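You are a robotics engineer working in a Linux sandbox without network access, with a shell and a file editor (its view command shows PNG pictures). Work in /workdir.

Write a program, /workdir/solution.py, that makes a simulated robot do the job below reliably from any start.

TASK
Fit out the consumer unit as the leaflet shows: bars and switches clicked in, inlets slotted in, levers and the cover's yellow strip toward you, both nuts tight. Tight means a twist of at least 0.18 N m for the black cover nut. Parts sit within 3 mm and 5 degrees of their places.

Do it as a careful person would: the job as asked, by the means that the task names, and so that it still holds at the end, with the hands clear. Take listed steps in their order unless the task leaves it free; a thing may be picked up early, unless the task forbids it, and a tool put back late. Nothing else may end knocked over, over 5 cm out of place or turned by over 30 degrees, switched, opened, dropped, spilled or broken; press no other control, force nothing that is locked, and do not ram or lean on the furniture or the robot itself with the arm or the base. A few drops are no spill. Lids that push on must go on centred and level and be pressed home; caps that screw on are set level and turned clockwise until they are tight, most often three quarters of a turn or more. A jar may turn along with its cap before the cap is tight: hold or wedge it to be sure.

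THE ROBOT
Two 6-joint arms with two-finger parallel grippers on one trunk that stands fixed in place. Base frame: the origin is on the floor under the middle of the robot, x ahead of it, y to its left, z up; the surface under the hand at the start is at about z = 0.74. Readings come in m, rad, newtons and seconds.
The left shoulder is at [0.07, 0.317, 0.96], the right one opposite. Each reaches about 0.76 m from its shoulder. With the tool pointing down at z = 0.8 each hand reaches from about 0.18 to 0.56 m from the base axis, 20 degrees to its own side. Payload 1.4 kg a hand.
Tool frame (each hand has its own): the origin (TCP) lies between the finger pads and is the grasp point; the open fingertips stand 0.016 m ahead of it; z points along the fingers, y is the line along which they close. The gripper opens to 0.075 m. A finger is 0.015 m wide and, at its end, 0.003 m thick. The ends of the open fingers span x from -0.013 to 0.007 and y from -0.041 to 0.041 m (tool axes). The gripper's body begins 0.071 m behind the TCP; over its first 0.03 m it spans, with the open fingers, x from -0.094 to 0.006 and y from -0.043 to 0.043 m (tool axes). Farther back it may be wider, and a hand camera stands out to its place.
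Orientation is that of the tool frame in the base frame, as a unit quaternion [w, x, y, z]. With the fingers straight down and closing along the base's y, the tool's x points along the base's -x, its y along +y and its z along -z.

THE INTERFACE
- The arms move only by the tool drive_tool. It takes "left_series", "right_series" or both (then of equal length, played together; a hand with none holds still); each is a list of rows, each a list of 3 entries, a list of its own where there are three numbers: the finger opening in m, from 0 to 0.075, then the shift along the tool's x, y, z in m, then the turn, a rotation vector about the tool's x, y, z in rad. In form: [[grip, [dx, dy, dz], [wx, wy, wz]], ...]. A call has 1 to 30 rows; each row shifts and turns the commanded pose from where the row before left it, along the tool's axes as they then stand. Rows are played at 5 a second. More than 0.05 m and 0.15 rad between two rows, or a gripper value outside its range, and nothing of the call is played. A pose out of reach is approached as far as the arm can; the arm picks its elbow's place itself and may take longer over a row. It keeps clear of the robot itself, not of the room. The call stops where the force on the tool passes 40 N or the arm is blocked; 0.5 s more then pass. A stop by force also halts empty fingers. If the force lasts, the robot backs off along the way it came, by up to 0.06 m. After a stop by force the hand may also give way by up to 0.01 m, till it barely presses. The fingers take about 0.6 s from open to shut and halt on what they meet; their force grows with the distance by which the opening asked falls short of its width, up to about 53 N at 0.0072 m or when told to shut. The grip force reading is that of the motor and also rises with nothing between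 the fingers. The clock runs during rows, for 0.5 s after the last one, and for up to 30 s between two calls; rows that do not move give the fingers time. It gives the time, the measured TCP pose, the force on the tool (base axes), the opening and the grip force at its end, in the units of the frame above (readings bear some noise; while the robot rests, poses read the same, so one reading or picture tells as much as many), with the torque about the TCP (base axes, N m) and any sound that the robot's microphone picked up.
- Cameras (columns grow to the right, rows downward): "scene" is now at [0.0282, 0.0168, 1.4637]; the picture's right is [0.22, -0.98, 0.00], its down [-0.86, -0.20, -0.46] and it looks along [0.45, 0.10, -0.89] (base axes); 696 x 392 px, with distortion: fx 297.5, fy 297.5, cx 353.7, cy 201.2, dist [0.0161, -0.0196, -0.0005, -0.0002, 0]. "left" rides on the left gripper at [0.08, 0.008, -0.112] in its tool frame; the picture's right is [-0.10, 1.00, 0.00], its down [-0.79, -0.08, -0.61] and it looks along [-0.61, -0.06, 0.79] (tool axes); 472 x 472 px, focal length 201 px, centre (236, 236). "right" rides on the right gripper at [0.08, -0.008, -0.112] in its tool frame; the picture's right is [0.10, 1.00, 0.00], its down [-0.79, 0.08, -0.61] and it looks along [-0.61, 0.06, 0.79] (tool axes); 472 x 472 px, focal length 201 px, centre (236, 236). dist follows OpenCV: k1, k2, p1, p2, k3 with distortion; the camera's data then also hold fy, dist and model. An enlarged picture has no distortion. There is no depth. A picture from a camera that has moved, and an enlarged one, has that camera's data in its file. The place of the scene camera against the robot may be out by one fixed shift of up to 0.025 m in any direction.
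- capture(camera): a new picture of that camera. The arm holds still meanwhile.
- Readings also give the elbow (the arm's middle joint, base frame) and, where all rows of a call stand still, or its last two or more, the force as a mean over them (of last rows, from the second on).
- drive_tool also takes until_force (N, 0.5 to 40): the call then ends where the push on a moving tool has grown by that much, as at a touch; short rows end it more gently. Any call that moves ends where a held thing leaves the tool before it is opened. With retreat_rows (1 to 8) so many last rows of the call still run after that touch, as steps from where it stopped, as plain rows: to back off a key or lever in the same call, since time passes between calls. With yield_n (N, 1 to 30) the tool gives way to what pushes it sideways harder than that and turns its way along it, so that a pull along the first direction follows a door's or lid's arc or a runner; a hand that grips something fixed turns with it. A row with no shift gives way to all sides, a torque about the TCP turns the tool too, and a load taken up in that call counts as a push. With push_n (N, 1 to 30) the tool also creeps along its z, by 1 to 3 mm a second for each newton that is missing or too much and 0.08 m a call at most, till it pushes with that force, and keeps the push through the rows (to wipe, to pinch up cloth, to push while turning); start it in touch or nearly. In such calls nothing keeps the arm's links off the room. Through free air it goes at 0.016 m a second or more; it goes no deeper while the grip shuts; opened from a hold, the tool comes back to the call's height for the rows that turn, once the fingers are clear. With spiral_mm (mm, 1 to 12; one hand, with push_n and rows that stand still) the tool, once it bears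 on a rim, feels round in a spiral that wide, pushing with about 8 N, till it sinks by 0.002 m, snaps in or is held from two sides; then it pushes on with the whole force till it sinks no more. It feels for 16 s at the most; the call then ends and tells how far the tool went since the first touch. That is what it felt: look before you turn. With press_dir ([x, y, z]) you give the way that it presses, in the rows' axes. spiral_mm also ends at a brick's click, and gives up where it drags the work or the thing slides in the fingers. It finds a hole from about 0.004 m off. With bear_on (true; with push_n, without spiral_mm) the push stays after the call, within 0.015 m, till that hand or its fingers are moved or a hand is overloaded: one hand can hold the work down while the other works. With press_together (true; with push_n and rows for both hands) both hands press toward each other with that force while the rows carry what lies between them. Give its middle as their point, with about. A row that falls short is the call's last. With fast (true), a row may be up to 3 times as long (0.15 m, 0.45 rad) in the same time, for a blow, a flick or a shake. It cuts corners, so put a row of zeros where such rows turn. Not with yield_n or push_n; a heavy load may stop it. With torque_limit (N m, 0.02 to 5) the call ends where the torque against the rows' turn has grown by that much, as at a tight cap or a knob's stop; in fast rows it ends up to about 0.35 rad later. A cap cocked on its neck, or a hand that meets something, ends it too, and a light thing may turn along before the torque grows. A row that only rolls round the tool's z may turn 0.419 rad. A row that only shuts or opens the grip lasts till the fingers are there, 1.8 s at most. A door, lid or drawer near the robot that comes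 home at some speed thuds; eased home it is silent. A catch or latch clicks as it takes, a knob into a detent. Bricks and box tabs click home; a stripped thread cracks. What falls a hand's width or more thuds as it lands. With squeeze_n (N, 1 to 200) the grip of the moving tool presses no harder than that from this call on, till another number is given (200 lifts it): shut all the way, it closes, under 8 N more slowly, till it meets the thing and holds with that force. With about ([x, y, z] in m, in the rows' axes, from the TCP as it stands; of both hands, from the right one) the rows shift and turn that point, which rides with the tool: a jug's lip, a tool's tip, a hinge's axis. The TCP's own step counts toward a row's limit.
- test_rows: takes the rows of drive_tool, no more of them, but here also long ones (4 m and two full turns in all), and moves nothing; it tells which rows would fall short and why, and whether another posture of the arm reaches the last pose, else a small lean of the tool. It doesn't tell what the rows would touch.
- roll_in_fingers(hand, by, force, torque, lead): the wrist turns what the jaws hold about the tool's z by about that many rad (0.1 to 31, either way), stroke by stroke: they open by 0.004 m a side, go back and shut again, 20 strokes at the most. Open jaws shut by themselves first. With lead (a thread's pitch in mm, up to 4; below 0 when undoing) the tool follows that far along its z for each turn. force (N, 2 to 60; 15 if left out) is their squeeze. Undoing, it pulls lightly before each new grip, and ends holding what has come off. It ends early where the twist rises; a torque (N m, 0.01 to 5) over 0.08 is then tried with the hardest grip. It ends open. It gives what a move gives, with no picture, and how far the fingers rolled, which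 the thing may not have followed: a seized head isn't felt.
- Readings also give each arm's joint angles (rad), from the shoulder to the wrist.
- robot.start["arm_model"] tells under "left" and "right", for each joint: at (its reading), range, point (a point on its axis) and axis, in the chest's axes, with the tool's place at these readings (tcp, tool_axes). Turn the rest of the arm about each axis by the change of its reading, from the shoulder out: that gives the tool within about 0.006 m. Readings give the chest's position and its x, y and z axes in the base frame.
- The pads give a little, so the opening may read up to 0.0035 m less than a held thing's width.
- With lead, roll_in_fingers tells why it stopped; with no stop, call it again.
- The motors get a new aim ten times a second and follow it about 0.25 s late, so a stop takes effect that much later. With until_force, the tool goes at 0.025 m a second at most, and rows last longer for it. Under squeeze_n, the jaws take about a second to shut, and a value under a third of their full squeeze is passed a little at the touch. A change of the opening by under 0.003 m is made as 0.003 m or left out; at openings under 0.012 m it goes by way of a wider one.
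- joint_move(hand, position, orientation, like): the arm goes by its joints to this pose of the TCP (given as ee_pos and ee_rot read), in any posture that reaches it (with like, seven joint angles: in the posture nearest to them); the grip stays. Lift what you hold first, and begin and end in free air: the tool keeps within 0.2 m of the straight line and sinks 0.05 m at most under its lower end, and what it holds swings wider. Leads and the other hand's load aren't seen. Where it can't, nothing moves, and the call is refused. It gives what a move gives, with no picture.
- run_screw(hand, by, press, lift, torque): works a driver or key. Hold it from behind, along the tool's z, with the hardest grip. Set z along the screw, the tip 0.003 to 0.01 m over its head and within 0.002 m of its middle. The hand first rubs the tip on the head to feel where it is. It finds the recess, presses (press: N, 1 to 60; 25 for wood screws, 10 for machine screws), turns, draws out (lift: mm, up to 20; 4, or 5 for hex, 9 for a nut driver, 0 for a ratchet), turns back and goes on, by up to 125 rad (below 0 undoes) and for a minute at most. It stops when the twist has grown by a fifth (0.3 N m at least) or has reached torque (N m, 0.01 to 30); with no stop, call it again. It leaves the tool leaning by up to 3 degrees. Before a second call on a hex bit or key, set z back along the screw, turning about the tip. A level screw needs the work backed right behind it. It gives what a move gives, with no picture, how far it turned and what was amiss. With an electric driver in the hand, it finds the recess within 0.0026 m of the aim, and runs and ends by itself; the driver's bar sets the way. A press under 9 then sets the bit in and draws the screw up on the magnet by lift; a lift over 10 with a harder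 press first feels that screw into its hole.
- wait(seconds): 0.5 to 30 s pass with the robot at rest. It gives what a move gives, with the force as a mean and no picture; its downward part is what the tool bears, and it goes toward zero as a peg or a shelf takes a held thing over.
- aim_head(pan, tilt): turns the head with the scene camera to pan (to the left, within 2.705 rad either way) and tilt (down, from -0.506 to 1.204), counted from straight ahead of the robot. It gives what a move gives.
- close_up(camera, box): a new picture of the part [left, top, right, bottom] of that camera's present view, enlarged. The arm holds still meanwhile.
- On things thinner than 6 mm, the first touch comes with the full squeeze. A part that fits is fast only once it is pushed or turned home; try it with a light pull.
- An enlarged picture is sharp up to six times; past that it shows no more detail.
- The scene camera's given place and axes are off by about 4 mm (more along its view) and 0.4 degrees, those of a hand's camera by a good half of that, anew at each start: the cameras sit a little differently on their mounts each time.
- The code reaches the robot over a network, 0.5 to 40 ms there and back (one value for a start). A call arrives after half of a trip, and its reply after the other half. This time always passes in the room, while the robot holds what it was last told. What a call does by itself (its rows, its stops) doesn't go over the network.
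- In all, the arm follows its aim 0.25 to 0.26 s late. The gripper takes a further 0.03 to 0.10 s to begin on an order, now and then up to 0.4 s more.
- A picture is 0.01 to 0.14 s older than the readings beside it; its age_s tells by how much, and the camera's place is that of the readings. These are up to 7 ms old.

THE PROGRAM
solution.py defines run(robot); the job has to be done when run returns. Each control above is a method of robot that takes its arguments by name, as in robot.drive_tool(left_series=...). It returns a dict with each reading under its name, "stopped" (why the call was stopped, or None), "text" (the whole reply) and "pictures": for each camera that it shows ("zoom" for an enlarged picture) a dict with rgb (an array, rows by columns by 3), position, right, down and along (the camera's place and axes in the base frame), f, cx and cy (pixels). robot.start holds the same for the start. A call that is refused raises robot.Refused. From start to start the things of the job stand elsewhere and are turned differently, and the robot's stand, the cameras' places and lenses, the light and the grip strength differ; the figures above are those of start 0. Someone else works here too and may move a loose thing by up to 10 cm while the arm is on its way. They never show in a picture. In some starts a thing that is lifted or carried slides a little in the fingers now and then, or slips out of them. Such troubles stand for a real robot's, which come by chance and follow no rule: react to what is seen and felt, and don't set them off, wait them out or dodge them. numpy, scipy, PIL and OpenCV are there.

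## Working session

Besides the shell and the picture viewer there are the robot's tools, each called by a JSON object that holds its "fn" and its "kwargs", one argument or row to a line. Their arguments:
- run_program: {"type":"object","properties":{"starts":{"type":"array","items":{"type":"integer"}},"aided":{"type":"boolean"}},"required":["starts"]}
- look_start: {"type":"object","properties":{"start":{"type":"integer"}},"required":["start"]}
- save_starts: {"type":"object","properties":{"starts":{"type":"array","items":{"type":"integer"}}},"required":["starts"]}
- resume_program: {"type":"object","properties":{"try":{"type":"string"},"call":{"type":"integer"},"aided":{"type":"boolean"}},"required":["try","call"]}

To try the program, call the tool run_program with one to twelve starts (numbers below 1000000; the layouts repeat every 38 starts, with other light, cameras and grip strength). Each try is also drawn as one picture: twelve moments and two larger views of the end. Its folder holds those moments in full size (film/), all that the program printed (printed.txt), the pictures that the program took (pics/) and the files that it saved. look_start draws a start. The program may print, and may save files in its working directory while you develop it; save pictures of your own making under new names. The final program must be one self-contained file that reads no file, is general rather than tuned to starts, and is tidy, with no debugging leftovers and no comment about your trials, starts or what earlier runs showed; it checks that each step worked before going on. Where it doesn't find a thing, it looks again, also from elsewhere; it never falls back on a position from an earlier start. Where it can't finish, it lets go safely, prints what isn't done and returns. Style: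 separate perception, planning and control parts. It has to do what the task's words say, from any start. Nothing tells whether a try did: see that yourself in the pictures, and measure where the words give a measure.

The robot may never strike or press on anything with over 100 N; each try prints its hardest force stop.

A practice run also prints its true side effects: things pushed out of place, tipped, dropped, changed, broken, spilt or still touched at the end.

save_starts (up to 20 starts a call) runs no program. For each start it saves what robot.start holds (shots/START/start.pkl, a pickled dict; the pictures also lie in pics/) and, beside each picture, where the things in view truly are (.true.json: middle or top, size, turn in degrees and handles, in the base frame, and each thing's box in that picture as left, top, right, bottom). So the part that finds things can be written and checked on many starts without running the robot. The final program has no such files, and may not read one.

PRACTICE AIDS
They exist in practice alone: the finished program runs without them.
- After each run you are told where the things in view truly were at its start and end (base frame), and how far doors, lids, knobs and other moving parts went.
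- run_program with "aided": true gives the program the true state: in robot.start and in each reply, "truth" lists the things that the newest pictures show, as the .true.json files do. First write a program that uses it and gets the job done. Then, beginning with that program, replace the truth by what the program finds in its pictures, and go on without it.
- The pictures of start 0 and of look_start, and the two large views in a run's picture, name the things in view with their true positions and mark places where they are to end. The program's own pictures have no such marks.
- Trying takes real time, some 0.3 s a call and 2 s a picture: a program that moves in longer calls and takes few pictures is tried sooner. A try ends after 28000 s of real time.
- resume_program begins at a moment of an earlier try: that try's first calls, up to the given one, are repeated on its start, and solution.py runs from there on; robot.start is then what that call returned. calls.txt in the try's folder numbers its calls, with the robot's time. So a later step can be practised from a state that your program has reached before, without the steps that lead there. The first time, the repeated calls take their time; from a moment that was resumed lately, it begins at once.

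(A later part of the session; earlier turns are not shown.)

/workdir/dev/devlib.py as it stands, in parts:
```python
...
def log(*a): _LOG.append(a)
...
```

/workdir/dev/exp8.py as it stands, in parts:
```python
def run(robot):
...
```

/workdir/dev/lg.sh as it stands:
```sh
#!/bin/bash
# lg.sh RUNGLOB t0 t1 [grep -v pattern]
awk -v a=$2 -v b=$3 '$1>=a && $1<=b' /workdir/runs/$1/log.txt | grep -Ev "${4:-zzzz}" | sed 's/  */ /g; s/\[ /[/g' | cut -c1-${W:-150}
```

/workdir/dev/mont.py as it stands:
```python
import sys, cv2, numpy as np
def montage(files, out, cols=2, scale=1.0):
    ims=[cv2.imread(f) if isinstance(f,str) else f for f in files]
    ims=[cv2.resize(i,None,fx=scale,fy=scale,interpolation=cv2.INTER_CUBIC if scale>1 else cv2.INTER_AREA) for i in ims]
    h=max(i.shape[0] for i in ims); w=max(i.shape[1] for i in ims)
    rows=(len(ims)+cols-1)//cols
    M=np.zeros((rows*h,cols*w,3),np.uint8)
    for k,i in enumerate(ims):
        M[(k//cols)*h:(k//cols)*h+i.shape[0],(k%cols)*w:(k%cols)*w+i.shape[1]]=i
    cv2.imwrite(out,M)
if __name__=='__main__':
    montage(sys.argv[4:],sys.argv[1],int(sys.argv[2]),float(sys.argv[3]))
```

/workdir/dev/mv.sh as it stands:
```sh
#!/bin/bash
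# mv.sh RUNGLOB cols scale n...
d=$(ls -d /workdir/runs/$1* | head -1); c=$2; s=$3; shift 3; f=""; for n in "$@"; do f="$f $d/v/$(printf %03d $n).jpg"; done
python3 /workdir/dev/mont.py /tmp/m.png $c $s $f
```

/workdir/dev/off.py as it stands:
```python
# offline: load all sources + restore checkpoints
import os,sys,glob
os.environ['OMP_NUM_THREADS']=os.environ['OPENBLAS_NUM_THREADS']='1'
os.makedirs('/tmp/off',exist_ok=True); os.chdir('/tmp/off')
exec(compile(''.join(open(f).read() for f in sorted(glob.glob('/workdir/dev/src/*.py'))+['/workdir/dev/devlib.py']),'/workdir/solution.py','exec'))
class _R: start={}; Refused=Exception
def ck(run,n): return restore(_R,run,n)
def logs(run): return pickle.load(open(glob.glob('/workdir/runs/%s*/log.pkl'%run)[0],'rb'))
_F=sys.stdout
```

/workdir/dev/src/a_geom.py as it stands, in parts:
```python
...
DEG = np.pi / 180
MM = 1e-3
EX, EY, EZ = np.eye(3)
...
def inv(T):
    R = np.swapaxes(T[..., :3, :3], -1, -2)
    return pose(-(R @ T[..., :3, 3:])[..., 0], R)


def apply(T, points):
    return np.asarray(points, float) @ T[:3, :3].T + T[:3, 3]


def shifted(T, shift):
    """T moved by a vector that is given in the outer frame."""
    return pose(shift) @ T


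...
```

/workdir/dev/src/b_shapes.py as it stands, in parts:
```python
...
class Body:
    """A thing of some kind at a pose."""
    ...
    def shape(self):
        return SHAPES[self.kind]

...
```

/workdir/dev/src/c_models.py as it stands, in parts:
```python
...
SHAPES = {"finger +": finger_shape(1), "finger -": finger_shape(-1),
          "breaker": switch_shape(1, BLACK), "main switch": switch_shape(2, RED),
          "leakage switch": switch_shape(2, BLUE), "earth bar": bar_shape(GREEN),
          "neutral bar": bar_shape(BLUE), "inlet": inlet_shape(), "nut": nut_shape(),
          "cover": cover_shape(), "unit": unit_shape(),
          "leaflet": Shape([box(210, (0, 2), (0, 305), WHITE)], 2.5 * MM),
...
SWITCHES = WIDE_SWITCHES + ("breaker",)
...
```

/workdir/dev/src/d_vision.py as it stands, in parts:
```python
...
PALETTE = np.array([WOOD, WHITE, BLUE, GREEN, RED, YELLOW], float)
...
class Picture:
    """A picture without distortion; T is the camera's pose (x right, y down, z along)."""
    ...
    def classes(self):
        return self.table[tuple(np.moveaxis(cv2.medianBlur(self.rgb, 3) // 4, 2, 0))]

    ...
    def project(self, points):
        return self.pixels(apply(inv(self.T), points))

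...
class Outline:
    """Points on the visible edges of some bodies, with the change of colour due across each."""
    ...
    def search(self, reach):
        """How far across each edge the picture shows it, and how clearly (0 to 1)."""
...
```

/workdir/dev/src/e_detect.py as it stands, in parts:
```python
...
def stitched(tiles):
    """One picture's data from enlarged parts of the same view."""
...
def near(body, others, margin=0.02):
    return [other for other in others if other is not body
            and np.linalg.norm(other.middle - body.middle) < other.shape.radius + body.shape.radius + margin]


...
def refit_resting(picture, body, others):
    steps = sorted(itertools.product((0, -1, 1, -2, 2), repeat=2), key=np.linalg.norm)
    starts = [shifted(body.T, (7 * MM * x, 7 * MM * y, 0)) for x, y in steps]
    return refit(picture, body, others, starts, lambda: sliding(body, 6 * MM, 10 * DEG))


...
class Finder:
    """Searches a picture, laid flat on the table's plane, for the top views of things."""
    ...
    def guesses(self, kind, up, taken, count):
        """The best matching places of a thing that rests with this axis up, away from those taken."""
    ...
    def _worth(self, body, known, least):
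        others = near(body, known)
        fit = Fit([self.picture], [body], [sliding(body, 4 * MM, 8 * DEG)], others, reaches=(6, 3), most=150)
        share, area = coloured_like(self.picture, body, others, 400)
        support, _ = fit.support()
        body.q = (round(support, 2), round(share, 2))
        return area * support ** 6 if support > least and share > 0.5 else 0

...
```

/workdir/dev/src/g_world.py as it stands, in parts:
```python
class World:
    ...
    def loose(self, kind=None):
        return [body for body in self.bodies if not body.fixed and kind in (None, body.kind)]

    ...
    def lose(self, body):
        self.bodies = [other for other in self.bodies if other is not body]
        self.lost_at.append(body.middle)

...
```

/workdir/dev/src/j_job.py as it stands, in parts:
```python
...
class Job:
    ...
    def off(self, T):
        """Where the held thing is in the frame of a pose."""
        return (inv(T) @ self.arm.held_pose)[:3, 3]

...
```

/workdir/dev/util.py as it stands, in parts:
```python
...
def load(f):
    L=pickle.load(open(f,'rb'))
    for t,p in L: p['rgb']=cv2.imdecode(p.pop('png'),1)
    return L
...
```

View /tmp/m.png

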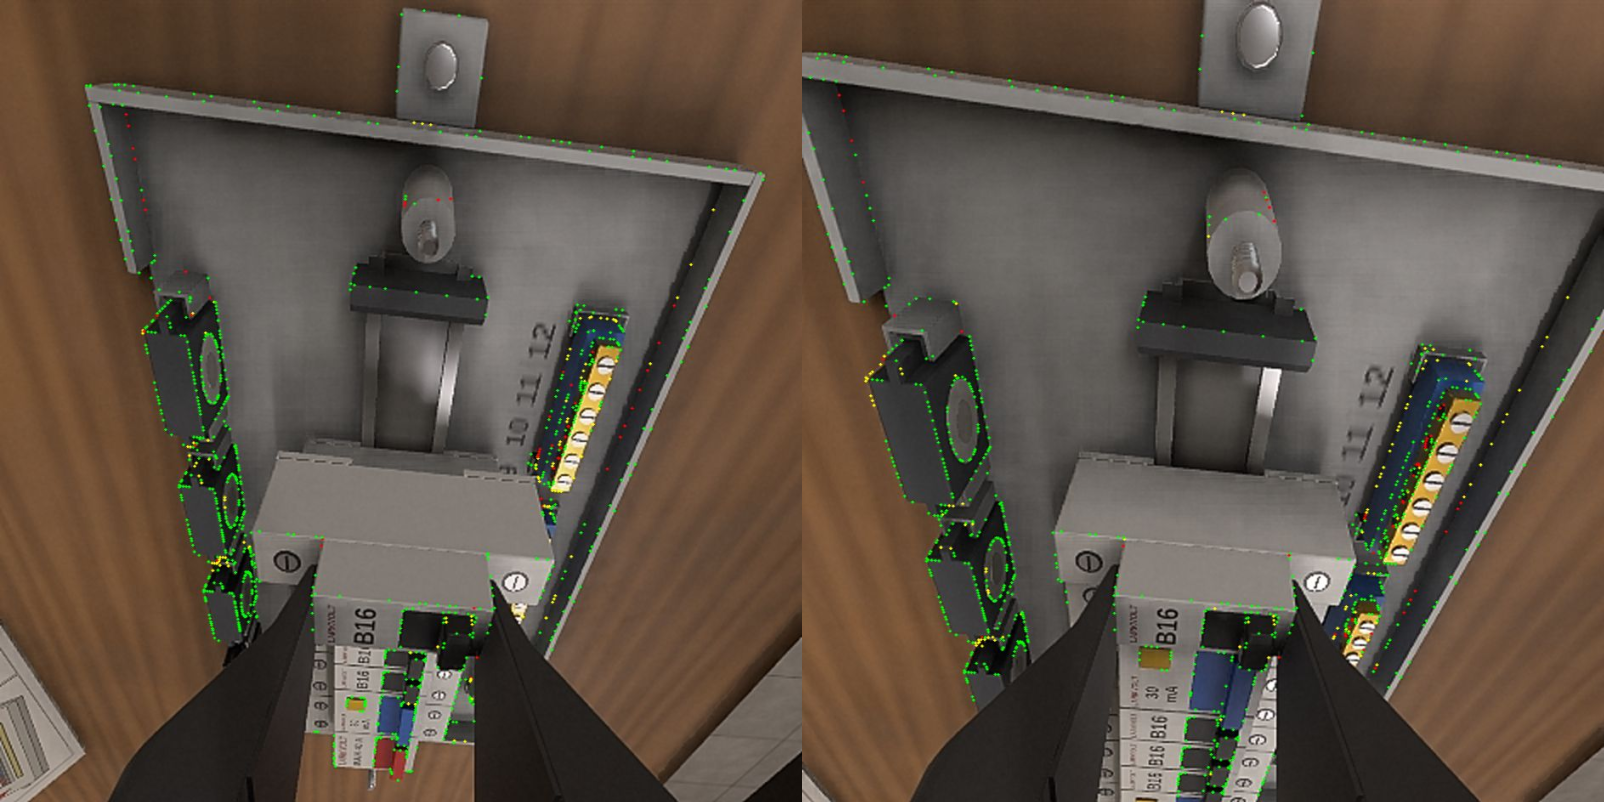

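```bash
cd /workdir/dev; cat > an11.py <<'EOF'
exec(open('/workdir/dev/off.py').read())
import re
for f in sorted(g for a in sys.argv[1:] for g in glob.glob('/workdir/runs/%s*/log.txt'%a)):
    L=open(f).read().split('\n'); run=f.split('/')[-2]
    for i,l in enumerate(L):
        m=re.search(r'CK (\d+) hover',l)
        if not m: continue
        job,step,move=ck(run,int(m[1]))
        if step.kind not in SWITCHES: continue
        G=inv(job.arm.hold); P=np.vstack([np.linspace((6.5,0,16),(6.5,0,-34),51),np.linspace((-5,0,16),(-54,0,-34),51)])*MM
        p=apply(G,P); k=np.where(p[:,2]<.066,p[:,0],1).argmin(); over=-p[k,0]-SHAPES[step.kind].high[0]
        out=[]
        for l in L[i+1:]:
            if 'CK' in l or 'TROUBLE' in l: break
            if ' seen ' in l and len(out)<3: out.append(','.join(re.search(r'\[(.*?)\]',l)[1].split()[:3]))
            if 'pressed' in l: out.append('P'+l.split()[2]+l.split()[-1][0])
            if 'pop' in l: out.append('pop')
        print(run[-7:],step.name[:4],step.name[-3:-1],job.arm.hand[0],'flat->'+('nb' if G[0,0]<0 else 'free'),'wrist %+d'%round(np.arcsin(-G[0,2])/DEG),'over %.1f at b=%d'%(over/MM,16-P[k,2]/MM),*out)
EOF
python3 an11.py 031
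```

```text
start13 main  8 l flat->nb wrist -9 over -8.0 at b=20 -0.1,-0.1,1.2 P20T
start13 leak  9 r flat->free wrist +10 over -2.2 at b=14 -0.4,0.1,1.0 P20T
start13 brea 10 l flat->nb wrist -14 over 2.1 at b=21 2.3,-0.3,1.5 P35F 0.5,-0.3,1.6 P15T
start13 brea 11 l flat->nb wrist -19 over 3.0 at b=22 0.7,0.2,2.4 P25T
start13 brea 12 l flat->nb wrist -24 over 3.2 at b=22 1.1,0.2,2.0 P15T
start13 leak 13 r flat->nb wrist +35 over -14.6 at b=0 -0.0,-0.3,1.1 P20T
start13 brea 14 l flat->nb wrist -34 over 8.6 at b=26 3.4,1.3,5.7 4.0,1.2,6.2 4.4,2.7,6.4
start13 brea 14 r flat->free wrist +9 over 7.8 at b=13 3.0,-0.0,6.1 2.0,0.2,7.1 P35F P35F P35F
start13 brea 14 r flat->free wrist -10 over 19.5 at b=23 1.5,0.1,11.5 1.4,0.2,11.3 2.5,0.3,10.8
start27 main  8 l flat->nb wrist +1 over -10.1 at b=0 0.6,0.6,3.2 P20T
start27 leak  9 l flat->nb wrist -4 over -10.6 at b=19 -0.1,-0.1,1.2 P25T
start27 brea 10 l flat->nb wrist -5 over -0.9 at b=17 -0.1,-0.3,1.3 P20T
start27 brea 11 l flat->nb wrist -5 over -0.6 at b=18 0.1,0.2,1.1 P15T
start27 brea 12 l flat->nb wrist -9 over 0.2 at b=19 0.1,0.0,1.6 P20T
start27 leak 13 r flat->nb wrist +34 over -15.2 at b=0 -0.9,3.5,5.1 -0.7,0.7,3.3 P25T
start27 brea 14 l flat->nb wrist -19 over 2.5 at b=21 0.9,0.2,1.3 P25T
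start27 brea 15 l flat->nb wrist -19 over 2.2 at b=21 1.0,0.4,1.4 P25T pop P25T
start27 brea 16 r flat->nb wrist +5 over -1.8 at b=0 0.2,0.1,0.4 P15T
start46 main  8 r flat->free wrist +19 over -3.1 at b=13 -0.1,0.4,1.5 P20T
_start7 main  8 l flat->nb wrist -19 over -7.4 at b=21 0.5,-0.1,0.6 P20T
_start7 leak  9 l flat->nb wrist -24 over -5.0 at b=23 -0.1,0.7,1.3 P20T
_start7 brea 10 l flat->nb wrist -29 over 4.1 at b=19 0.9,-0.0,2.3 pop P35F P35F P35F P35F P35F
_start7 brea 10 l flat->nb wrist -31 over 4.7 at b=23 0.1,0.4,0.9 P25T
_start7 brea 11 l flat->nb wrist -35 over 1.7 at b=21 0.0,0.7,1.2 P20T
```

```bash
cd /workdir; dev/lg.sh 031_start13 357 480 "look|hover|CK"; echo;  dev/lg.sh 031_start50 340 428 "CK" | cut -c1-100; dev/lg.sh 031_start50 429 700 "look|hover|CK"
```

```text
 370 found [] #60
 376 found [] #62
 381 found [] #64
 385 found [] #66
 394 found [] #68
 399 found [] #70
 402 found [] #72
 406 found [] #74
 416 found [] #76
 417 inlet (part 4) call 248 inlet [242.8 -184.8 758.0] right 1.62 final tilt 25 14.80 skew 0 lean 0
 424 at [-0.8 0.4 -0.7 0.0 -0.0 0.1]
 427 hold [0.9 -0.4 0.7 -0.3 -0.0 0.7] 13.00 w 0.21
 436 refit 0.64 [2.8 0.6 -1.0 0.5 -0.9 0.0]
 448 refit 0.61 [0.6 0.0 -0.3 0.1 -0.2 -0.0]
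 448 seen [4.7 -4.2 34.6 -1.0 -1.8 -0.4] bend 0.69
 463 seen [6.6 -8.5 22.7 -2.1 -1.6 0.2] bend 0.67
 475 seen [0.6 -2.8 22.2 -0.8 -0.4 0.1] bend 0.63

 340 refit 0.71 [-2.5 0.1 -3.4 -0.0 11.5 0.9]
 340 look #62 r (0.74,853) corr [-0.1 -1.4 -1.5] 0.1 held (0.60,80)
 344 hover [2.4 -0.0 2.5 -0.1 0.0 0.0]
 345 hover [1.3 -1.2 2.8 -0.4 -0.2 0.3]
 347 hover [1.2 -1.4 2.6 -0.2 -0.1 -0.1]
 353 look #63 r (0.68,729) corr [0.3 -0.5 0.4] 0.2 held (0.75,47)
 353 seen [0.6 -0.4 16.6 0.3 -0.7 0.2] bend 0.86
 355 seat [3.0 1.4 13.0 0.3 -0.9 0.4]
 357 seat [4.5 2.1 12.6 0.5 -1.5 0.6]
 360 look #64 r (0.71,841) corr [1.5 -1.6 -0.1] 0.2 held (0.68,62)
 363 hover [2.7 -1.2 4.2 -0.5 -0.1 -0.2]
 364 hover [1.2 -1.2 3.4 -0.4 -0.2 -0.2]
 365 hover [1.8 -1.2 4.1 -0.3 -0.3 -0.1]
 372 look #65 r (0.70,730) corr [0.3 -0.6 0.2] 0.1 held (0.70,46)
 372 seen [-1.0 -0.4 14.3 0.8 -0.4 -0.1] bend 0.88
 374 seat [1.4 2.8 10.5 0.8 -0.4 0.4]
 376 seat [1.9 1.7 10.6 0.6 -0.7 0.5]
 378 look #66 r (0.72,814) corr [-0.3 -0.4 -0.6] 0.1 held (0.65,61)
 381 hover [1.2 -1.3 0.4 -0.4 0.3 -0.1]
 382 hover [0.8 -0.7 1.1 -0.1 -0.1 0.0]
 388 look #67 r (0.69,745) corr [-0.1 -0.2 0.3] 0.1 held (0.76,46)
 388 seen [-1.3 0.0 15.2 -0.2 -0.3 -0.0] bend 0.90
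 390 seat [0.2 0.8 11.8 -0.3 -0.3 0.1]
 392 seat [1.8 1.1 12.0 0.2 -0.5 0.5]
 395 look #68 r (0.73,852) corr [0.9 -1.4 0.1] 0.1 held (0.68,60)
 398 hover [2.5 -0.1 2.0 -0.3 -0.2 0.1]
 399 hover [0.8 -0.5 1.5 -0.1 -0.1 0.0]
 405 look #69 r (0.71,739) corr [-0.3 -0.0 0.0] 0.0 held (0.73,44)
 405 seen [-1.1 -0.4 14.5 0.4 -0.0 -0.2] bend 0.89
 407 seat [0.2 1.0 10.5 0.2 -0.2 0.1]
 409 seat [1.3 1.1 11.3 0.4 -0.4 0.3]
 412 look #70 r (0.71,808) corr [1.0 -1.0 -1.1] 0.1 held (0.70,60)
 415 hover [-0.3 0.1 2.2 -0.2 0.1 -0.2]
 421 look #71 r (0.70,740) corr [0.2 -0.1 0.6] 0.1 held (0.76,45)
 421 seen [-1.1 -0.0 14.3 -0.2 0.1 -0.3] bend 0.89
 423 seat [1.3 0.8 12.6 0.1 -0.5 0.3]
 425 seat [1.3 1.8 9.4 0.4 -0.5 0.4]
 428 look #72 r (0.72,819) corr [0.4 -1.1 -0.9] 0.1 held (0.70,61)
 428 TROUBLE the inlet does not go into its place
 447 found [] #73
 458 down [-1.3 -1.4 0.1 -0.2 -0.1 -0.2] w 0.24
 461 rests (0.88,98)
 462 inlet (part 4) call 280 inlet [308.4 -615.6 758.0] right 2.41 final tilt 45 14.80 skew 0 lean 0
 468 at [1.4 -1.1 -1.5 -0.2 0.1 -0.1]
 473 hold [-1.6 0.0 -0.1 0.1 0.5 0.0] 13.00 w 0.20
 487 refit 0.78 [2.1 0.1 -4.7 -0.1 -1.7 0.1]
 497 seen [3.5 -6.2 23.5 -1.3 -0.9 -0.1] bend 0.47
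 509 seen [2.8 -1.5 21.8 -0.6 -0.9 0.7] bend 0.48
 520 seen [2.5 -7.7 19.8 -1.6 -1.2 -0.1] bend 0.52
 522 seat [2.2 -6.5 4.6 -1.8 -0.7 -0.1]
 524 seat [2.9 -6.2 -0.9 -1.4 -0.7 -0.0]
 527 sits 0.13 0.14
 527 TROUBLE the inlet has not stayed in its place
 542 found [] #87
 549 found [] #89
 558 found [] #91
 561 found [] #93
 566 found [] #95
 570 found [] #97
 573 found [] #99
 576 found [] #101
 584 found [] #103
 584 inlet (part 4) call 349 inlet [325.6 -6.4 758.0] right 2.63 final tilt 45 14.80 skew 0 lean 0
 596 at [0.5 -0.5 -0.4 -0.3 0.0 -0.2]
 600 hold [-1.0 -0.3 -1.4 -0.1 -0.4 0.5] 13.00 w 0.19
 609 refit 0.70 [-5.8 -0.3 11.6 -0.9 12.4 0.1]
 625 seen [10.1 -21.4 49.1 -4.9 -4.0 0.5] bend 0.82
 640 seen [3.8 -5.4 32.5 -0.9 -1.9 0.2] bend 0.85
 654 seen [2.8 -7.6 32.4 -1.1 -1.9 0.1] bend 0.84
 668 seen [2.2 -5.2 32.8 -0.7 -1.7 0.3] bend 0.85
 682 seen [1.9 -6.2 33.2 -1.0 -2.0 0.2] bend 0.86
 684 TROUBLE the inlet does not go into its place
 684 Traceback (most recent call last):
 684 mem 418 cpu 30.21
```

```bash
cd /workdir; dev/lg.sh 031_start50 318 340 "CK|hover" ; dev/lg.sh 031_start50 598 610 "CK|hover" ; dev/mv.sh 031_start50 3 0.7 61 62 63
```

```text
 318 look #57 r (0.75,765) corr [-0.3 0.3 -1.1] 0.1
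 318 sits 0.86 0.79
 320 inlet (part 4) call 203 inlet [325.2 96.6 758.0] right 1.85 final tilt 45 14.80 skew 0 lean 0
 325 look #58 r (0.79,775) corr [0.9 -0.6 -0.2] 0.2
 328 look #59 r (0.67,569) corr [0.3 -0.2 -0.2] 0.1
 328 at [-0.9 0.6 0.1 -0.4 0.1 0.1]
 332 look #60 r (0.79,743) corr [0.2 -0.0 -0.1] 0.1 held (0.78,77)
 332 hold [1.2 0.3 -0.7 0.4 0.1 -0.5] 13.00 w 0.22
 337 look #61 r (0.78,1052) corr [-0.5 -0.6 -0.4] 0.2 held (0.78,93)
 340 refit 0.71 [-2.5 0.1 -3.4 -0.0 11.5 0.9]
 340 look #62 r (0.74,853) corr [-0.1 -1.4 -1.5] 0.1 held (0.60,80)
 600 look #106 r (0.82,703) corr [0.1 0.2 0.8] 0.0 held (0.85,73)
 600 hold [-1.0 -0.3 -1.4 -0.1 -0.4 0.5] 13.00 w 0.19
 606 look #107 r (0.77,1092) corr [-0.4 0.0 -0.6] 0.1 held (0.75,82)
 609 refit 0.70 [-5.8 -0.3 11.6 -0.9 12.4 0.1]
 609 look #108 r (0.68,931) corr [-1.0 0.4 -0.3] 0.1 held (0.58,82)
```

View /tmp/m.png

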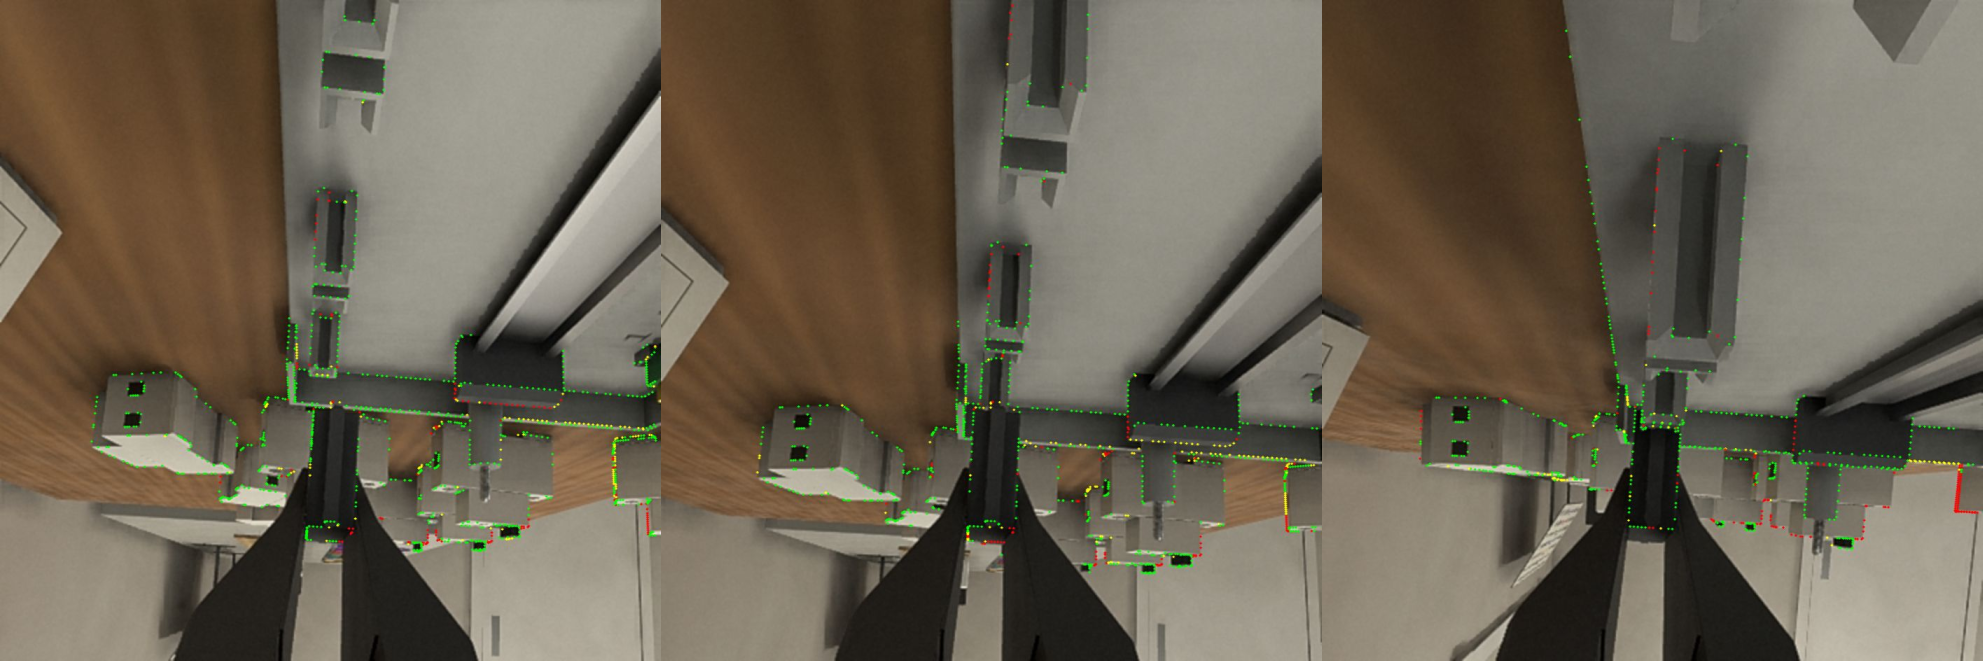

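```bash
cd /workdir; grep -A1 " refit " runs/02[2-9]*/log.txt runs/031*/log.txt | grep -v "^--" | sed 's/runs\///; s/\/log.txt//; s/  */ /g; s/corr.*held//' | paste - - | sed 's/\t[^ ]*//' | cut -c1-130 | head -50; echo; dev/lg.sh 031_start42 345 435 "CK|hover"
```

```text
022_start27: 9 refit 0.58 [ 0.3 -0.1 -0.5 0.4 0.9 -0.1] 9 look #1 l (0.85,976)  (0.56,134)
022_start27: 11 refit 0.59 [ 0.6 -0.2 -1.1 0.5 1.7 0.0] 11 look #2 l (0.82,884)  (0.56,136)
022_start27: 14 refit 0.60 [-0.1 0.1 0.6 -0.4 -1.8 0.2] 14 look #4 l (0.80,792)  (0.58,137)
022_start27: 19 refit 0.60 [-0.4 0.2 0.3 0.3 0.3 0.0] 19 look #6 l (0.83,806)  (0.58,140)
022_start27: 24 refit 0.60 [ 0.2 -0.1 -0.3 0.1 0.3 0.2] 24 look #8 l (0.83,745)  (0.60,140)
022_start27: 37 refit 0.61 [ 0.4 -0.3 -0.4 -0.5 -0.3 -0.1] 37 look #12 l (0.87,1059)  (0.59,120)
027_start22: 837 refit 0.56 [-0.2 -0.3 4.6 0.2 -2.6 -1.7] 837 look #154 r (0.67,520)  (0.49,101)
027_start22: 841 refit 0.66 [-0.6 -0.0 1.9 -0.7 0.5 2.0] 841 look #155 r (0.71,635)  (0.52,119)
027_start22: 847 refit 0.58 [-1.8 -0.2 0.5 -0.1 2.9 0.3] 847 look #156 r (0.74,608)  (0.55,118)
027_start22: 851 refit 0.52 [ 2.6 -0.4 -4.7 -0.5 -1.8 0.5] 851 look #157 r (0.70,475)  (0.55,83)
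027_start22:1028 refit 0.67 [-5.9 0.4 5.9 0.2 20.1 0.2] look #194 l (0.87,391)  (0.57,73)
027_start22:1124 refit 0.67 [-8.4 1.3 -3.0 2.8 11.6 -0.4] look #214 l (0.71,755)  (0.57,86)
027_start22:1137 refit 0.58 [ 0.2 -0.3 8.2 -0.4 10.4 -0.8] look #216 l (0.74,874)  (0.50,90)
027_start22:1148 refit 0.57 [-1.4 -0.0 -0.1 -1.1 0.1 -0.4] look #217 l (0.74,896)  (0.58,72)
027_start22:1151 refit 0.51 [-1.0 0.0 0.0 -0.0 0.0 -0.1] look #218 l (0.73,899)  (0.54,80)
027_start22:1162 refit 0.51 [-0.5 0.0 -0.0 0.1 0.0 -0.1] look #219 l (0.74,906)  (0.52,81)
027_start22:1165 refit 0.54 [ 2.9 -0.2 0.0 -0.2 0.0 0.1] look #220 l (0.73,905)  (0.54,78)
027_start22:1174 refit 0.54 [-1.0 -0.0 -0.1 -0.2 -0.3 -0.3] look #221 l (0.74,896)  (0.56,79)
027_start22:1176 refit 0.56 [-3.3 0.1 0.1 0.2 0.2 -0.3] look #222 l (0.75,908)  (0.54,80)
027_start22:1187 refit 0.56 [ 0.7 -0.0 -0.0 0.0 0.0 -0.0] look #223 l (0.73,907)  (0.53,89)
027_start22:1190 refit 0.57 [ 0.5 -0.1 0.0 -0.0 -0.0 -0.1] look #224 l (0.73,914)  (0.55,86)
027_start22:1238 refit 0.71 [-4.1 0.3 -0.2 1.8 0.1 -0.2] look #228 l (0.87,394)  (0.58,76)
027_start22:1392 refit 0.67 [ 5.1 0.4 4.3 0.6 -12.7 1.7] look #256 r (0.68,535)  (0.51,125)
027_start22:1396 refit 0.71 [ 5.6 -0.5 0.5 -1.3 -11.4 0.3] look #257 r (0.77,694)  (0.60,98)
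027_start22:1472 refit 0.64 [-3.9 -0.2 -5.1 -0.4 6.4 0.9] look #265 r (0.78,446)  (0.56,120)
027_start22:1648 refit 0.58 [ 1.7 -0.4 -2.9 -0.0 -2.2 -1.3] look #299 r (0.80,410)  (0.59,101)
027_start22:1701 refit 0.54 [ 1.8 -0.2 -3.1 -0.2 -3.2 0.4] look #309 r (0.74,338)  (0.55,104)
027_start22:1745 refit 0.68 [-9.0 -1.5 -0.7 -1.9 10.1 0.1] look #321 r (0.74,673)  (0.50,76)
027_start22:1765 refit 0.74 [-2.1 -1.5 6.0 -1.4 -7.1 -0.3] look #325 r (0.74,753)  (0.59,62)
027_start22:1775 refit 0.77 [ 6.4 1.5 -3.5 1.6 -0.6 -0.4] look #326 r (0.71,648)  (0.54,77)
027_start22:1856 refit 0.53 [ 0.0 -0.1 -0.1 1.0 -2.7 -1.2] look #343 r (0.81,376)  (0.49,63)
027_start22:2018 refit 0.52 [ 0.5 0.2 -0.8 0.1 -0.5 0.6] look #377 r (0.79,404)  (0.54,100)
027_start22:2061 refit 0.73 [-1.2 0.6 4.3 0.6 5.2 0.5] look #389 r (0.67,639)  (0.48,132)
027_start22:2073 refit 0.62 [-0.9 -0.1 -2.3 -0.1 0.5 -0.0] look #391 r (0.67,551)  (0.57,100)
027_start22:2081 refit 0.64 [ 1.5 0.0 -0.2 0.2 -3.0 -0.1] look #392 r (0.68,557)  (0.50,100)
027_start22:2091 refit 0.62 [-3.9 0.3 -1.2 0.3 6.4 0.7] look #394 r (0.68,568)  (0.52,120)
027_start22:2104 refit 0.68 [-0.3 0.2 -0.9 0.6 -0.1 -0.2] look #397 r (0.70,607)  (0.58,129)
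027_start22:2113 refit 0.64 [-7.1 -0.3 1.9 -0.4 13.6 0.9] look #398 r (0.69,547)  (0.59,100)
027_start22:2116 refit 0.70 [ 8.1 -0.5 -2.5 -0.8 -14.7 -1.8] look #399 r (0.78,901)  (0.50,106)
027_start22:2144 refit 0.70 [-2.7 -0.5 0.6 -0.9 4.9 -0.7] look #401 r (0.80,406)  (0.53,93)
027_start22:2243 refit 0.66 [-1.2 -0.2 11.0 -0.7 12.4 -0.6] look #422 r (0.69,694)  (0.60,79)
027_start22:2247 refit 0.66 [-2.6 0.2 -6.5 -0.6 17.6 0.6] look #423 r (0.73,764)  (0.59,69)
027_start27: 169 refit 0.68 [ 0.8 1.0 -2.3 -4.5 2.5 -0.2] 169 look #32 l (0.87,1254)  (0.60,145)
027_start27: 576 refit 0.61 [-0.2 0.0 0.5 0.3 -0.2 0.1] 576 look #63 r (0.85,475)  (0.60,134)
027_start27: 579 refit 0.60 [-0.2 -0.3 0.8 0.0 -0.5 0.1] 579 look #64 r (0.84,467)  (0.60,134)
029_start27:1035 refit 0.59 [-0.0 0.5 0.6 -0.0 0.0 -0.1] look #192 l (0.74,263)  (0.59,101)
029_start27:1043 refit 0.57 [-0.4 -2.9 0.4 -7.2 0.2 -0.0] look #193 l (0.82,312) R  (0.52,98)
029_start27:1053 refit 0.57 [ 0.1 -0.9 -0.1 -1.9 -0.1 -0.0] look #195 l (0.53,381)  (0.57,109)
029_start27:1069 refit 0.64 [0.5 4.1 4.3 8.5 0.0 0.7] look #198 l (0.79,381) R  (0.55,114)
031_start13: 106 refit 0.55 [ 0.1 -0.8 -6.0 4.7 0.2 0.1] 106 look #15 l (0.85,766)  (0.51,137)

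 348 look #57 l (0.86,247) corr [-0.0 0.3 -0.5] 0.0
 348 at [0.1 -1.0 -0.2 0.1 0.2 0.3]
 352 look #58 l (0.89,330) corr [0.0 -0.2 0.2] 0.1 held (0.84,150)
 352 hold [-0.1 0.1 0.3 0.2 -0.4 0.0] 59.10 w 0.48
 362 look #59 l (0.80,805) corr [-0.7 0.1 0.6] 0.1 held (0.81,170)
 366 down [0.2 -1.1 2.3 -0.1 0.0 -0.0] w 0.33
 369 look #60 l (0.79,809) corr [-0.6 0.1 0.3] 0.1
 369 rests (0.78,149)
 369 neutral bar (part 3) call 229 neutral bar [325.6 -46.4 753.0] right 1.30 final tilt 5 13.00 skew 0 lean 0
 379 look #61 r (0.71,637) corr [-0.7 0.2 0.3] 0.2
 381 wood neutral bar 0.87 320.40
 381 TROUBLE a neutral bar is no longer where it was
 394 found [] #62
 400 look #63 r (0.85,1011) corr [-0.2 0.3 -0.6] 0.1
 401 found [] #64
 404 look #65 r (0.87,336) corr [0.0 0.4 -0.1] 0.2
 404 found [] #66
 412 look #67 l (0.91,552) corr [-0.2 0.0 -0.5] 0.1
 412 found [] #68
 415 look #69 l (0.94,423) corr [0.3 0.2 0.2] 0.1
 415 found [] #70
 419 look #71 l (0.83,619) corr [0.1 -0.4 -0.1] 0.1
 419 found [] #72
 427 look #73 r (0.82,1028) corr [0.5 -0.7 0.3] 0.1
 427 found [] #74
 429 look #75 r (0.91,692) corr [-0.1 0.5 0.0] 0.1
 429 found [] #76
 433 look #77 r (0.86,959) corr [0.1 -0.5 -0.6] 0.2
 433 found [] #78
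 433 TROUBLE no neutral bar is within reach
```

```bash
cd /workdir; python3 - <<'EOF'
import cv2,numpy as np
d='runs/031_start42/v/'
a=cv2.imread(d+'062.jpg'); print(a.shape)
h,w=a.shape[:2]; a=a[int(h*.3):int(h*.3)+500,int(w*.45):int(w*.45)+500]
b=[cv2.resize(cv2.imread(d+'%03d.jpg'%n),(500,500),interpolation=cv2.INTER_AREA) for n in (61,64)]
cv2.imwrite('/tmp/m.png',np.hstack([a]+b))
EOF
```

```text
(1088, 2792, 3)
```

View /tmp/m.png

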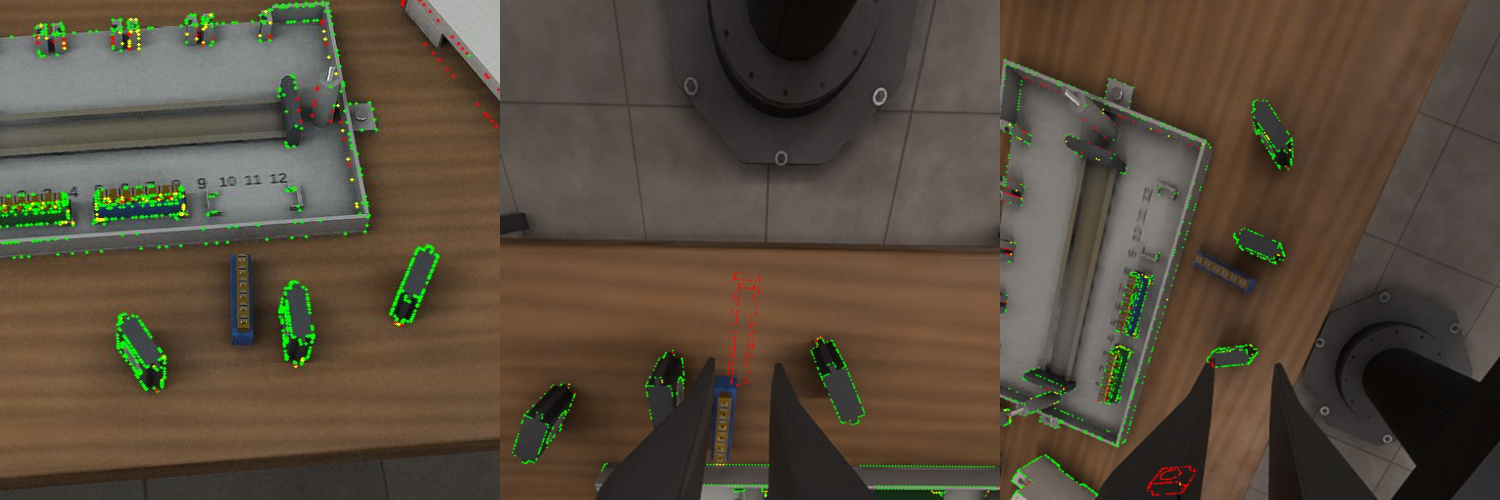

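```bash
cd /workdir; ls runs/031_start42/pics | wc -l; ls runs/031_start42/pics | head -3;  ls runs/031_start42/pics | tail -3; du -sh runs/031_start42/pics runs; df -h /workdir | tail -1; sed -n '229,236p' runs/031_start42/calls.txt | cut -c1-120; cat runs/031_start42/pics/$(ls runs/031_start42/pics | grep json | tail -1) | head -c 600; python3 - <<'EOF'
import cv2,numpy as np
d='runs/031_start42/v/'
a=[cv2.imread(d+n)[100:700,1500:2200] for n in ('001.jpg','062.jpg')]
cv2.imwrite('/tmp/m.png',np.hstack(a))
EOF
```

```text
304
000_left.json
000_left.png
000_right.json
340_zoom.png
346_zoom.json
346_zoom.png
50M	runs/031_start42/pics
2.0G	runs
/dev/vda        252G  4.3G   77G   6% /
229 357.1 s close_up
230 364.0 s drive_tool
231 365.7 s drive_tool
232 372.0 s drive_tool
233 372.0 s close_up
234 372.1 s close_up
235 372.1 s close_up
236 374.4 s drive_tool
{"position": [0.5332, 0.3363, 1.051], "right": [0.9917, 0.0285, 0.1257], "down": [-0.0253, -0.9134, 0.4063], "along": [0.1263, -0.4062, -0.905], "f": 320.4, "cx": 236.0, "cy": 376.3, "age_s": 0.117}
```

View /tmp/m.png

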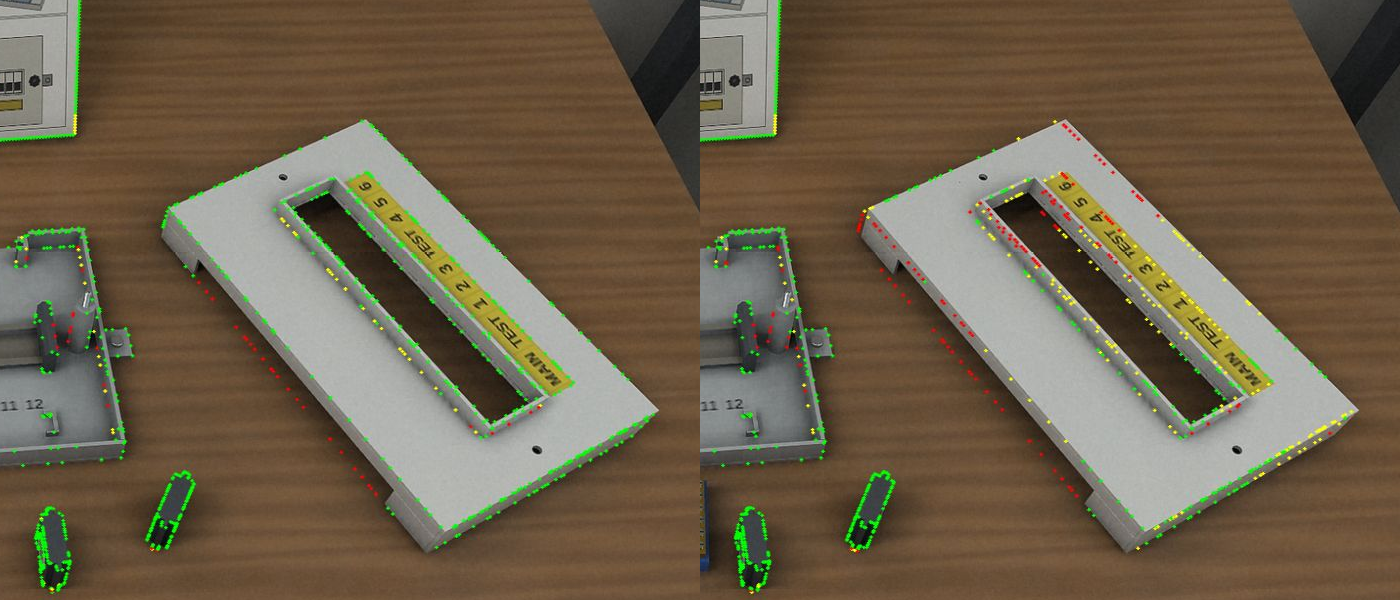

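```bash
cd /workdir/dev; cat >> off.py <<'EOF'
import json
def pics(run):
    """call number -> picture data"""
    d=glob.glob('/workdir/runs/%s*'%run)[0]
    calls=[int(l.split()[0]) for l in open(d+'/calls.txt') if 'close_up' in l]
    files=sorted(glob.glob(d+'/pics/*_zoom.json'),key=lambda f:int(f.split('/')[-1].split('_')[0]))
    return dict(zip(calls[len(calls)-len(files):],files))
def data(f): return dict(json.load(open(f)),rgb=np.ascontiguousarray(cv2.imread(f[:-4]+'png')[:,:,::-1]))
def scene(run,job,after):
    P=pics(run); n=next(n for n in P if n>=after and all(n+k in P for k in range(12)) and n+12 not in P)
    return Picture(stitched([data(P[n+k]) for k in range(12)]),job.head.colours,job.head.T)
EOF
cat > t5.py <<'EOF'
exec(open('/workdir/dev/off.py').read())
job,step=ck('031_start42',229); W=job.world; pic=scene('031_start42',job,233)
b=W.loose('neutral bar')[0]; W.lose(b); F=Finder(pic)
for up in (EZ,EY):
  for g in F.guesses('neutral bar',up,W.bodies,4):
    print(up,g.middle/MM,F._worth(g,W.bodies,.45),g.q)
t=Body(b.kind,shifted(b.T,(.058,-.011,0))); print(refit_resting(pic,t,near(t,W.bodies)),t.middle/MM,F._worth(t,W.bodies,.45),t.q)
u,v=pic.project(t.middle).astype(int); s=np.s_[v-70:v+70,u-70:u+70]
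im=cv2.resize(pic.rgb[s][:,:,::-1].copy(),None,fx=5,fy=5,interpolation=cv2.INTER_CUBIC); i2=im.copy()
o=Outline(pic,[t]); off,cl=o.search(3)
for p,a,c in zip(o.pixels,off,cl): cv2.circle(i2,tuple(((p-(u-70,v-70)+.5)*5).astype(int).tolist()),2,(0,255,0) if abs(a)<1.2 and c>.3 else (0,255,255) if c>.3 else (0,0,255),-1)
pal=np.vstack([PALETTE,[0,0,0]]).astype(np.uint8)
cv2.imwrite('/tmp/m.png',np.hstack([im,i2,cv2.resize(pal[pic.classes[s]][:,:,::-1].copy(),None,fx=5,fy=5,interpolation=0)]))
EOF
python3 t5.py
```

```text
[0.0 0.0 1.0] [392.5 -55.0 753.0] 0 (0.91, np.float64(0.38))
[0.0 0.0 1.0] [375.0 -52.5 753.0] 0 (0.64, np.float64(0.3))
[0.0 0.0 1.0] [410.0 -55.0 753.0] 0 (0.63, np.float64(0.26))
[0.0 0.0 1.0] [655.0 315.0 753.0] 0 (0.01, np.float64(0.0))
[0.0 1.0 0.0] [652.5 317.5 746.5] 0 (0.0, np.float64(0.0))
[0.0 1.0 0.0] [387.5 -57.5 746.5] 0 (0.31, np.float64(0.14))
[0.0 1.0 0.0] [640.0 330.0 746.5] 0 (0.04, np.float64(0.0))
[0.0 1.0 0.0] [657.5 305.0 746.5] 0 (0.04, np.float64(0.0))
0.915546401701848 [390.8 -53.8 753.0] 0 (0.91, np.float64(0.38))
```

```bash
cd /workdir; dev/lg.sh 031_start46 478 488 "CK|hover"; dev/lg.sh 031_start46 596 607 "CK|hover"; dev/lg.sh 031_start27 198 212 "CK|hover"; W=260 dev/lg.sh 031_start7 495 534 "CK|hover"
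```

```text
 478 refit 0.50 [-8.9 3.9 1.4 -0.2 1.5 11.6]
 478 look #84 l (0.77,504) corr [-0.9 0.3 -1.7] 0.1 held (0.43,66)
 478 hold [-4.6 1.1 5.1 -0.7 11.4 1.3] 45.10 w 1.82
 485 refit 0.32 [-5.9 -3.7 -0.0 -0.1 -0.5 7.9]
 485 look #85 l (0.33,68) corr [0.0 0.0 0.0] 0.0 held (0.33,68)
 487 wood nut 0.38 446.85
 487 TROUBLE the left hand's camera does not show the things where they should be
 605 look #101 l (0.09,98) corr [0.0 0.0 0.0] 0.0
 606 wood nut 0.36 446.85
 606 TROUBLE the left hand's camera does not show the things where they should be
 199 look #33 r (0.87,993) corr [0.5 0.3 0.1] 0.1 held (0.91,134)
 199 hold [-1.6 0.2 -0.3 0.4 0.0 0.2] 59.00 w 0.49
 210 look #34 r (0.79,188) corr [0.0 0.0 0.0] 0.0 held (0.91,133)
 211 TROUBLE the right hand's camera does not show the things where they should be
 497 look #66 l (0.78,720) corr [-0.2 -0.3 0.4] 0.0 held (0.74,52)
 497 seen [0.0 0.7 1.2 0.6 0.1 -0.4] bend 0.81
 502 !! 289 drive_tool heard: snap ['heard']
 502 pressed 20 [-1.5 0.2 20.9] True
 506 !! 291 drive_tool left hand out of reach, approached as far as the arm can: row 1 (row 1: the arm can't take that pose from this posture; short by 0.0 m and 0.07 rad) ['left hand out of reach, approached as far as the arm can']
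 506 TROUBLE the left arm fell short: out of reach
 509 !! 293 drive_tool left hand out of reach, approached as far as the arm can: row 1 (row 1: the arm can't take that pose from this posture; short by 0.027 m and 0.017 rad) ['left hand out of reach, approached as far as the arm can']
 509 TROUBLE the left arm fell short: out of reach
 522 found [] #67
 527 refit 0.24 [0.0 1.2 3.2 0.7 0.7 0.2]
 527 look #68 l (0.71,390) corr [0.1 0.2 -0.0] 0.0 held (0.17,107)
 529 wood earth bar 0.37 455.40
 530 down [-0.6 4.7 -2.1 0.3 0.2 -0.2] w 0.93
 533 look #69 l (0.70,474) corr [-0.6 -0.2 -0.4] 0.1
 533 rests (0.02,119)
 533 found [] #70
 533 TROUBLE the breaker is not where it should be
 533 Traceback (most recent call last):
 533 mem 499 cpu 22.45
```

```bash
cd /workdir; python3 dev/mont.py /tmp/m.png 3 0.62 runs/031_start46/v/{083,084,085,101}.jpg runs/031_start27/v/034.jpg runs/031_start7/v/068.jpg;  dev/lg.sh 031_start46 455 475 "CK|hover"; dev/lg.sh 031_start46 585 597 "CK|hover|look"
```

```text
 455 seat [1.5 -0.5 1.8 0.2 -0.4 -0.2]
 458 look #81 r (0.76,745) corr [-0.2 0.5 0.2] 0.1
 458 sits 0.85 0.68
 459 main switch (part 8) call 276 main switch [722.4 180.9 757.9] left 5.31 tilt 55 44.00 skew 11 lean 0
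 468 look #82 l (0.82,554) corr [-2.6 -0.4 -1.6] 0.2
 470 wood nut 0.29 446.85
 472 look #83 l (0.66,327) corr [-0.5 -0.1 -0.5] 0.1
 472 at [1.5 -0.6 0.0 -0.4 0.2 -0.1]
 587 !! 357 drive_tool heard: snap ['heard']
 587 pressed 20 [-1.3 -1.4 21.9] True
 592 sits 0.85 0.16
 594 leakage switch (part 9) call 361 leakage switch [750.3 295.1 757.9] left 4.34 tilt 55 44.00 skew 0 lean 0
```

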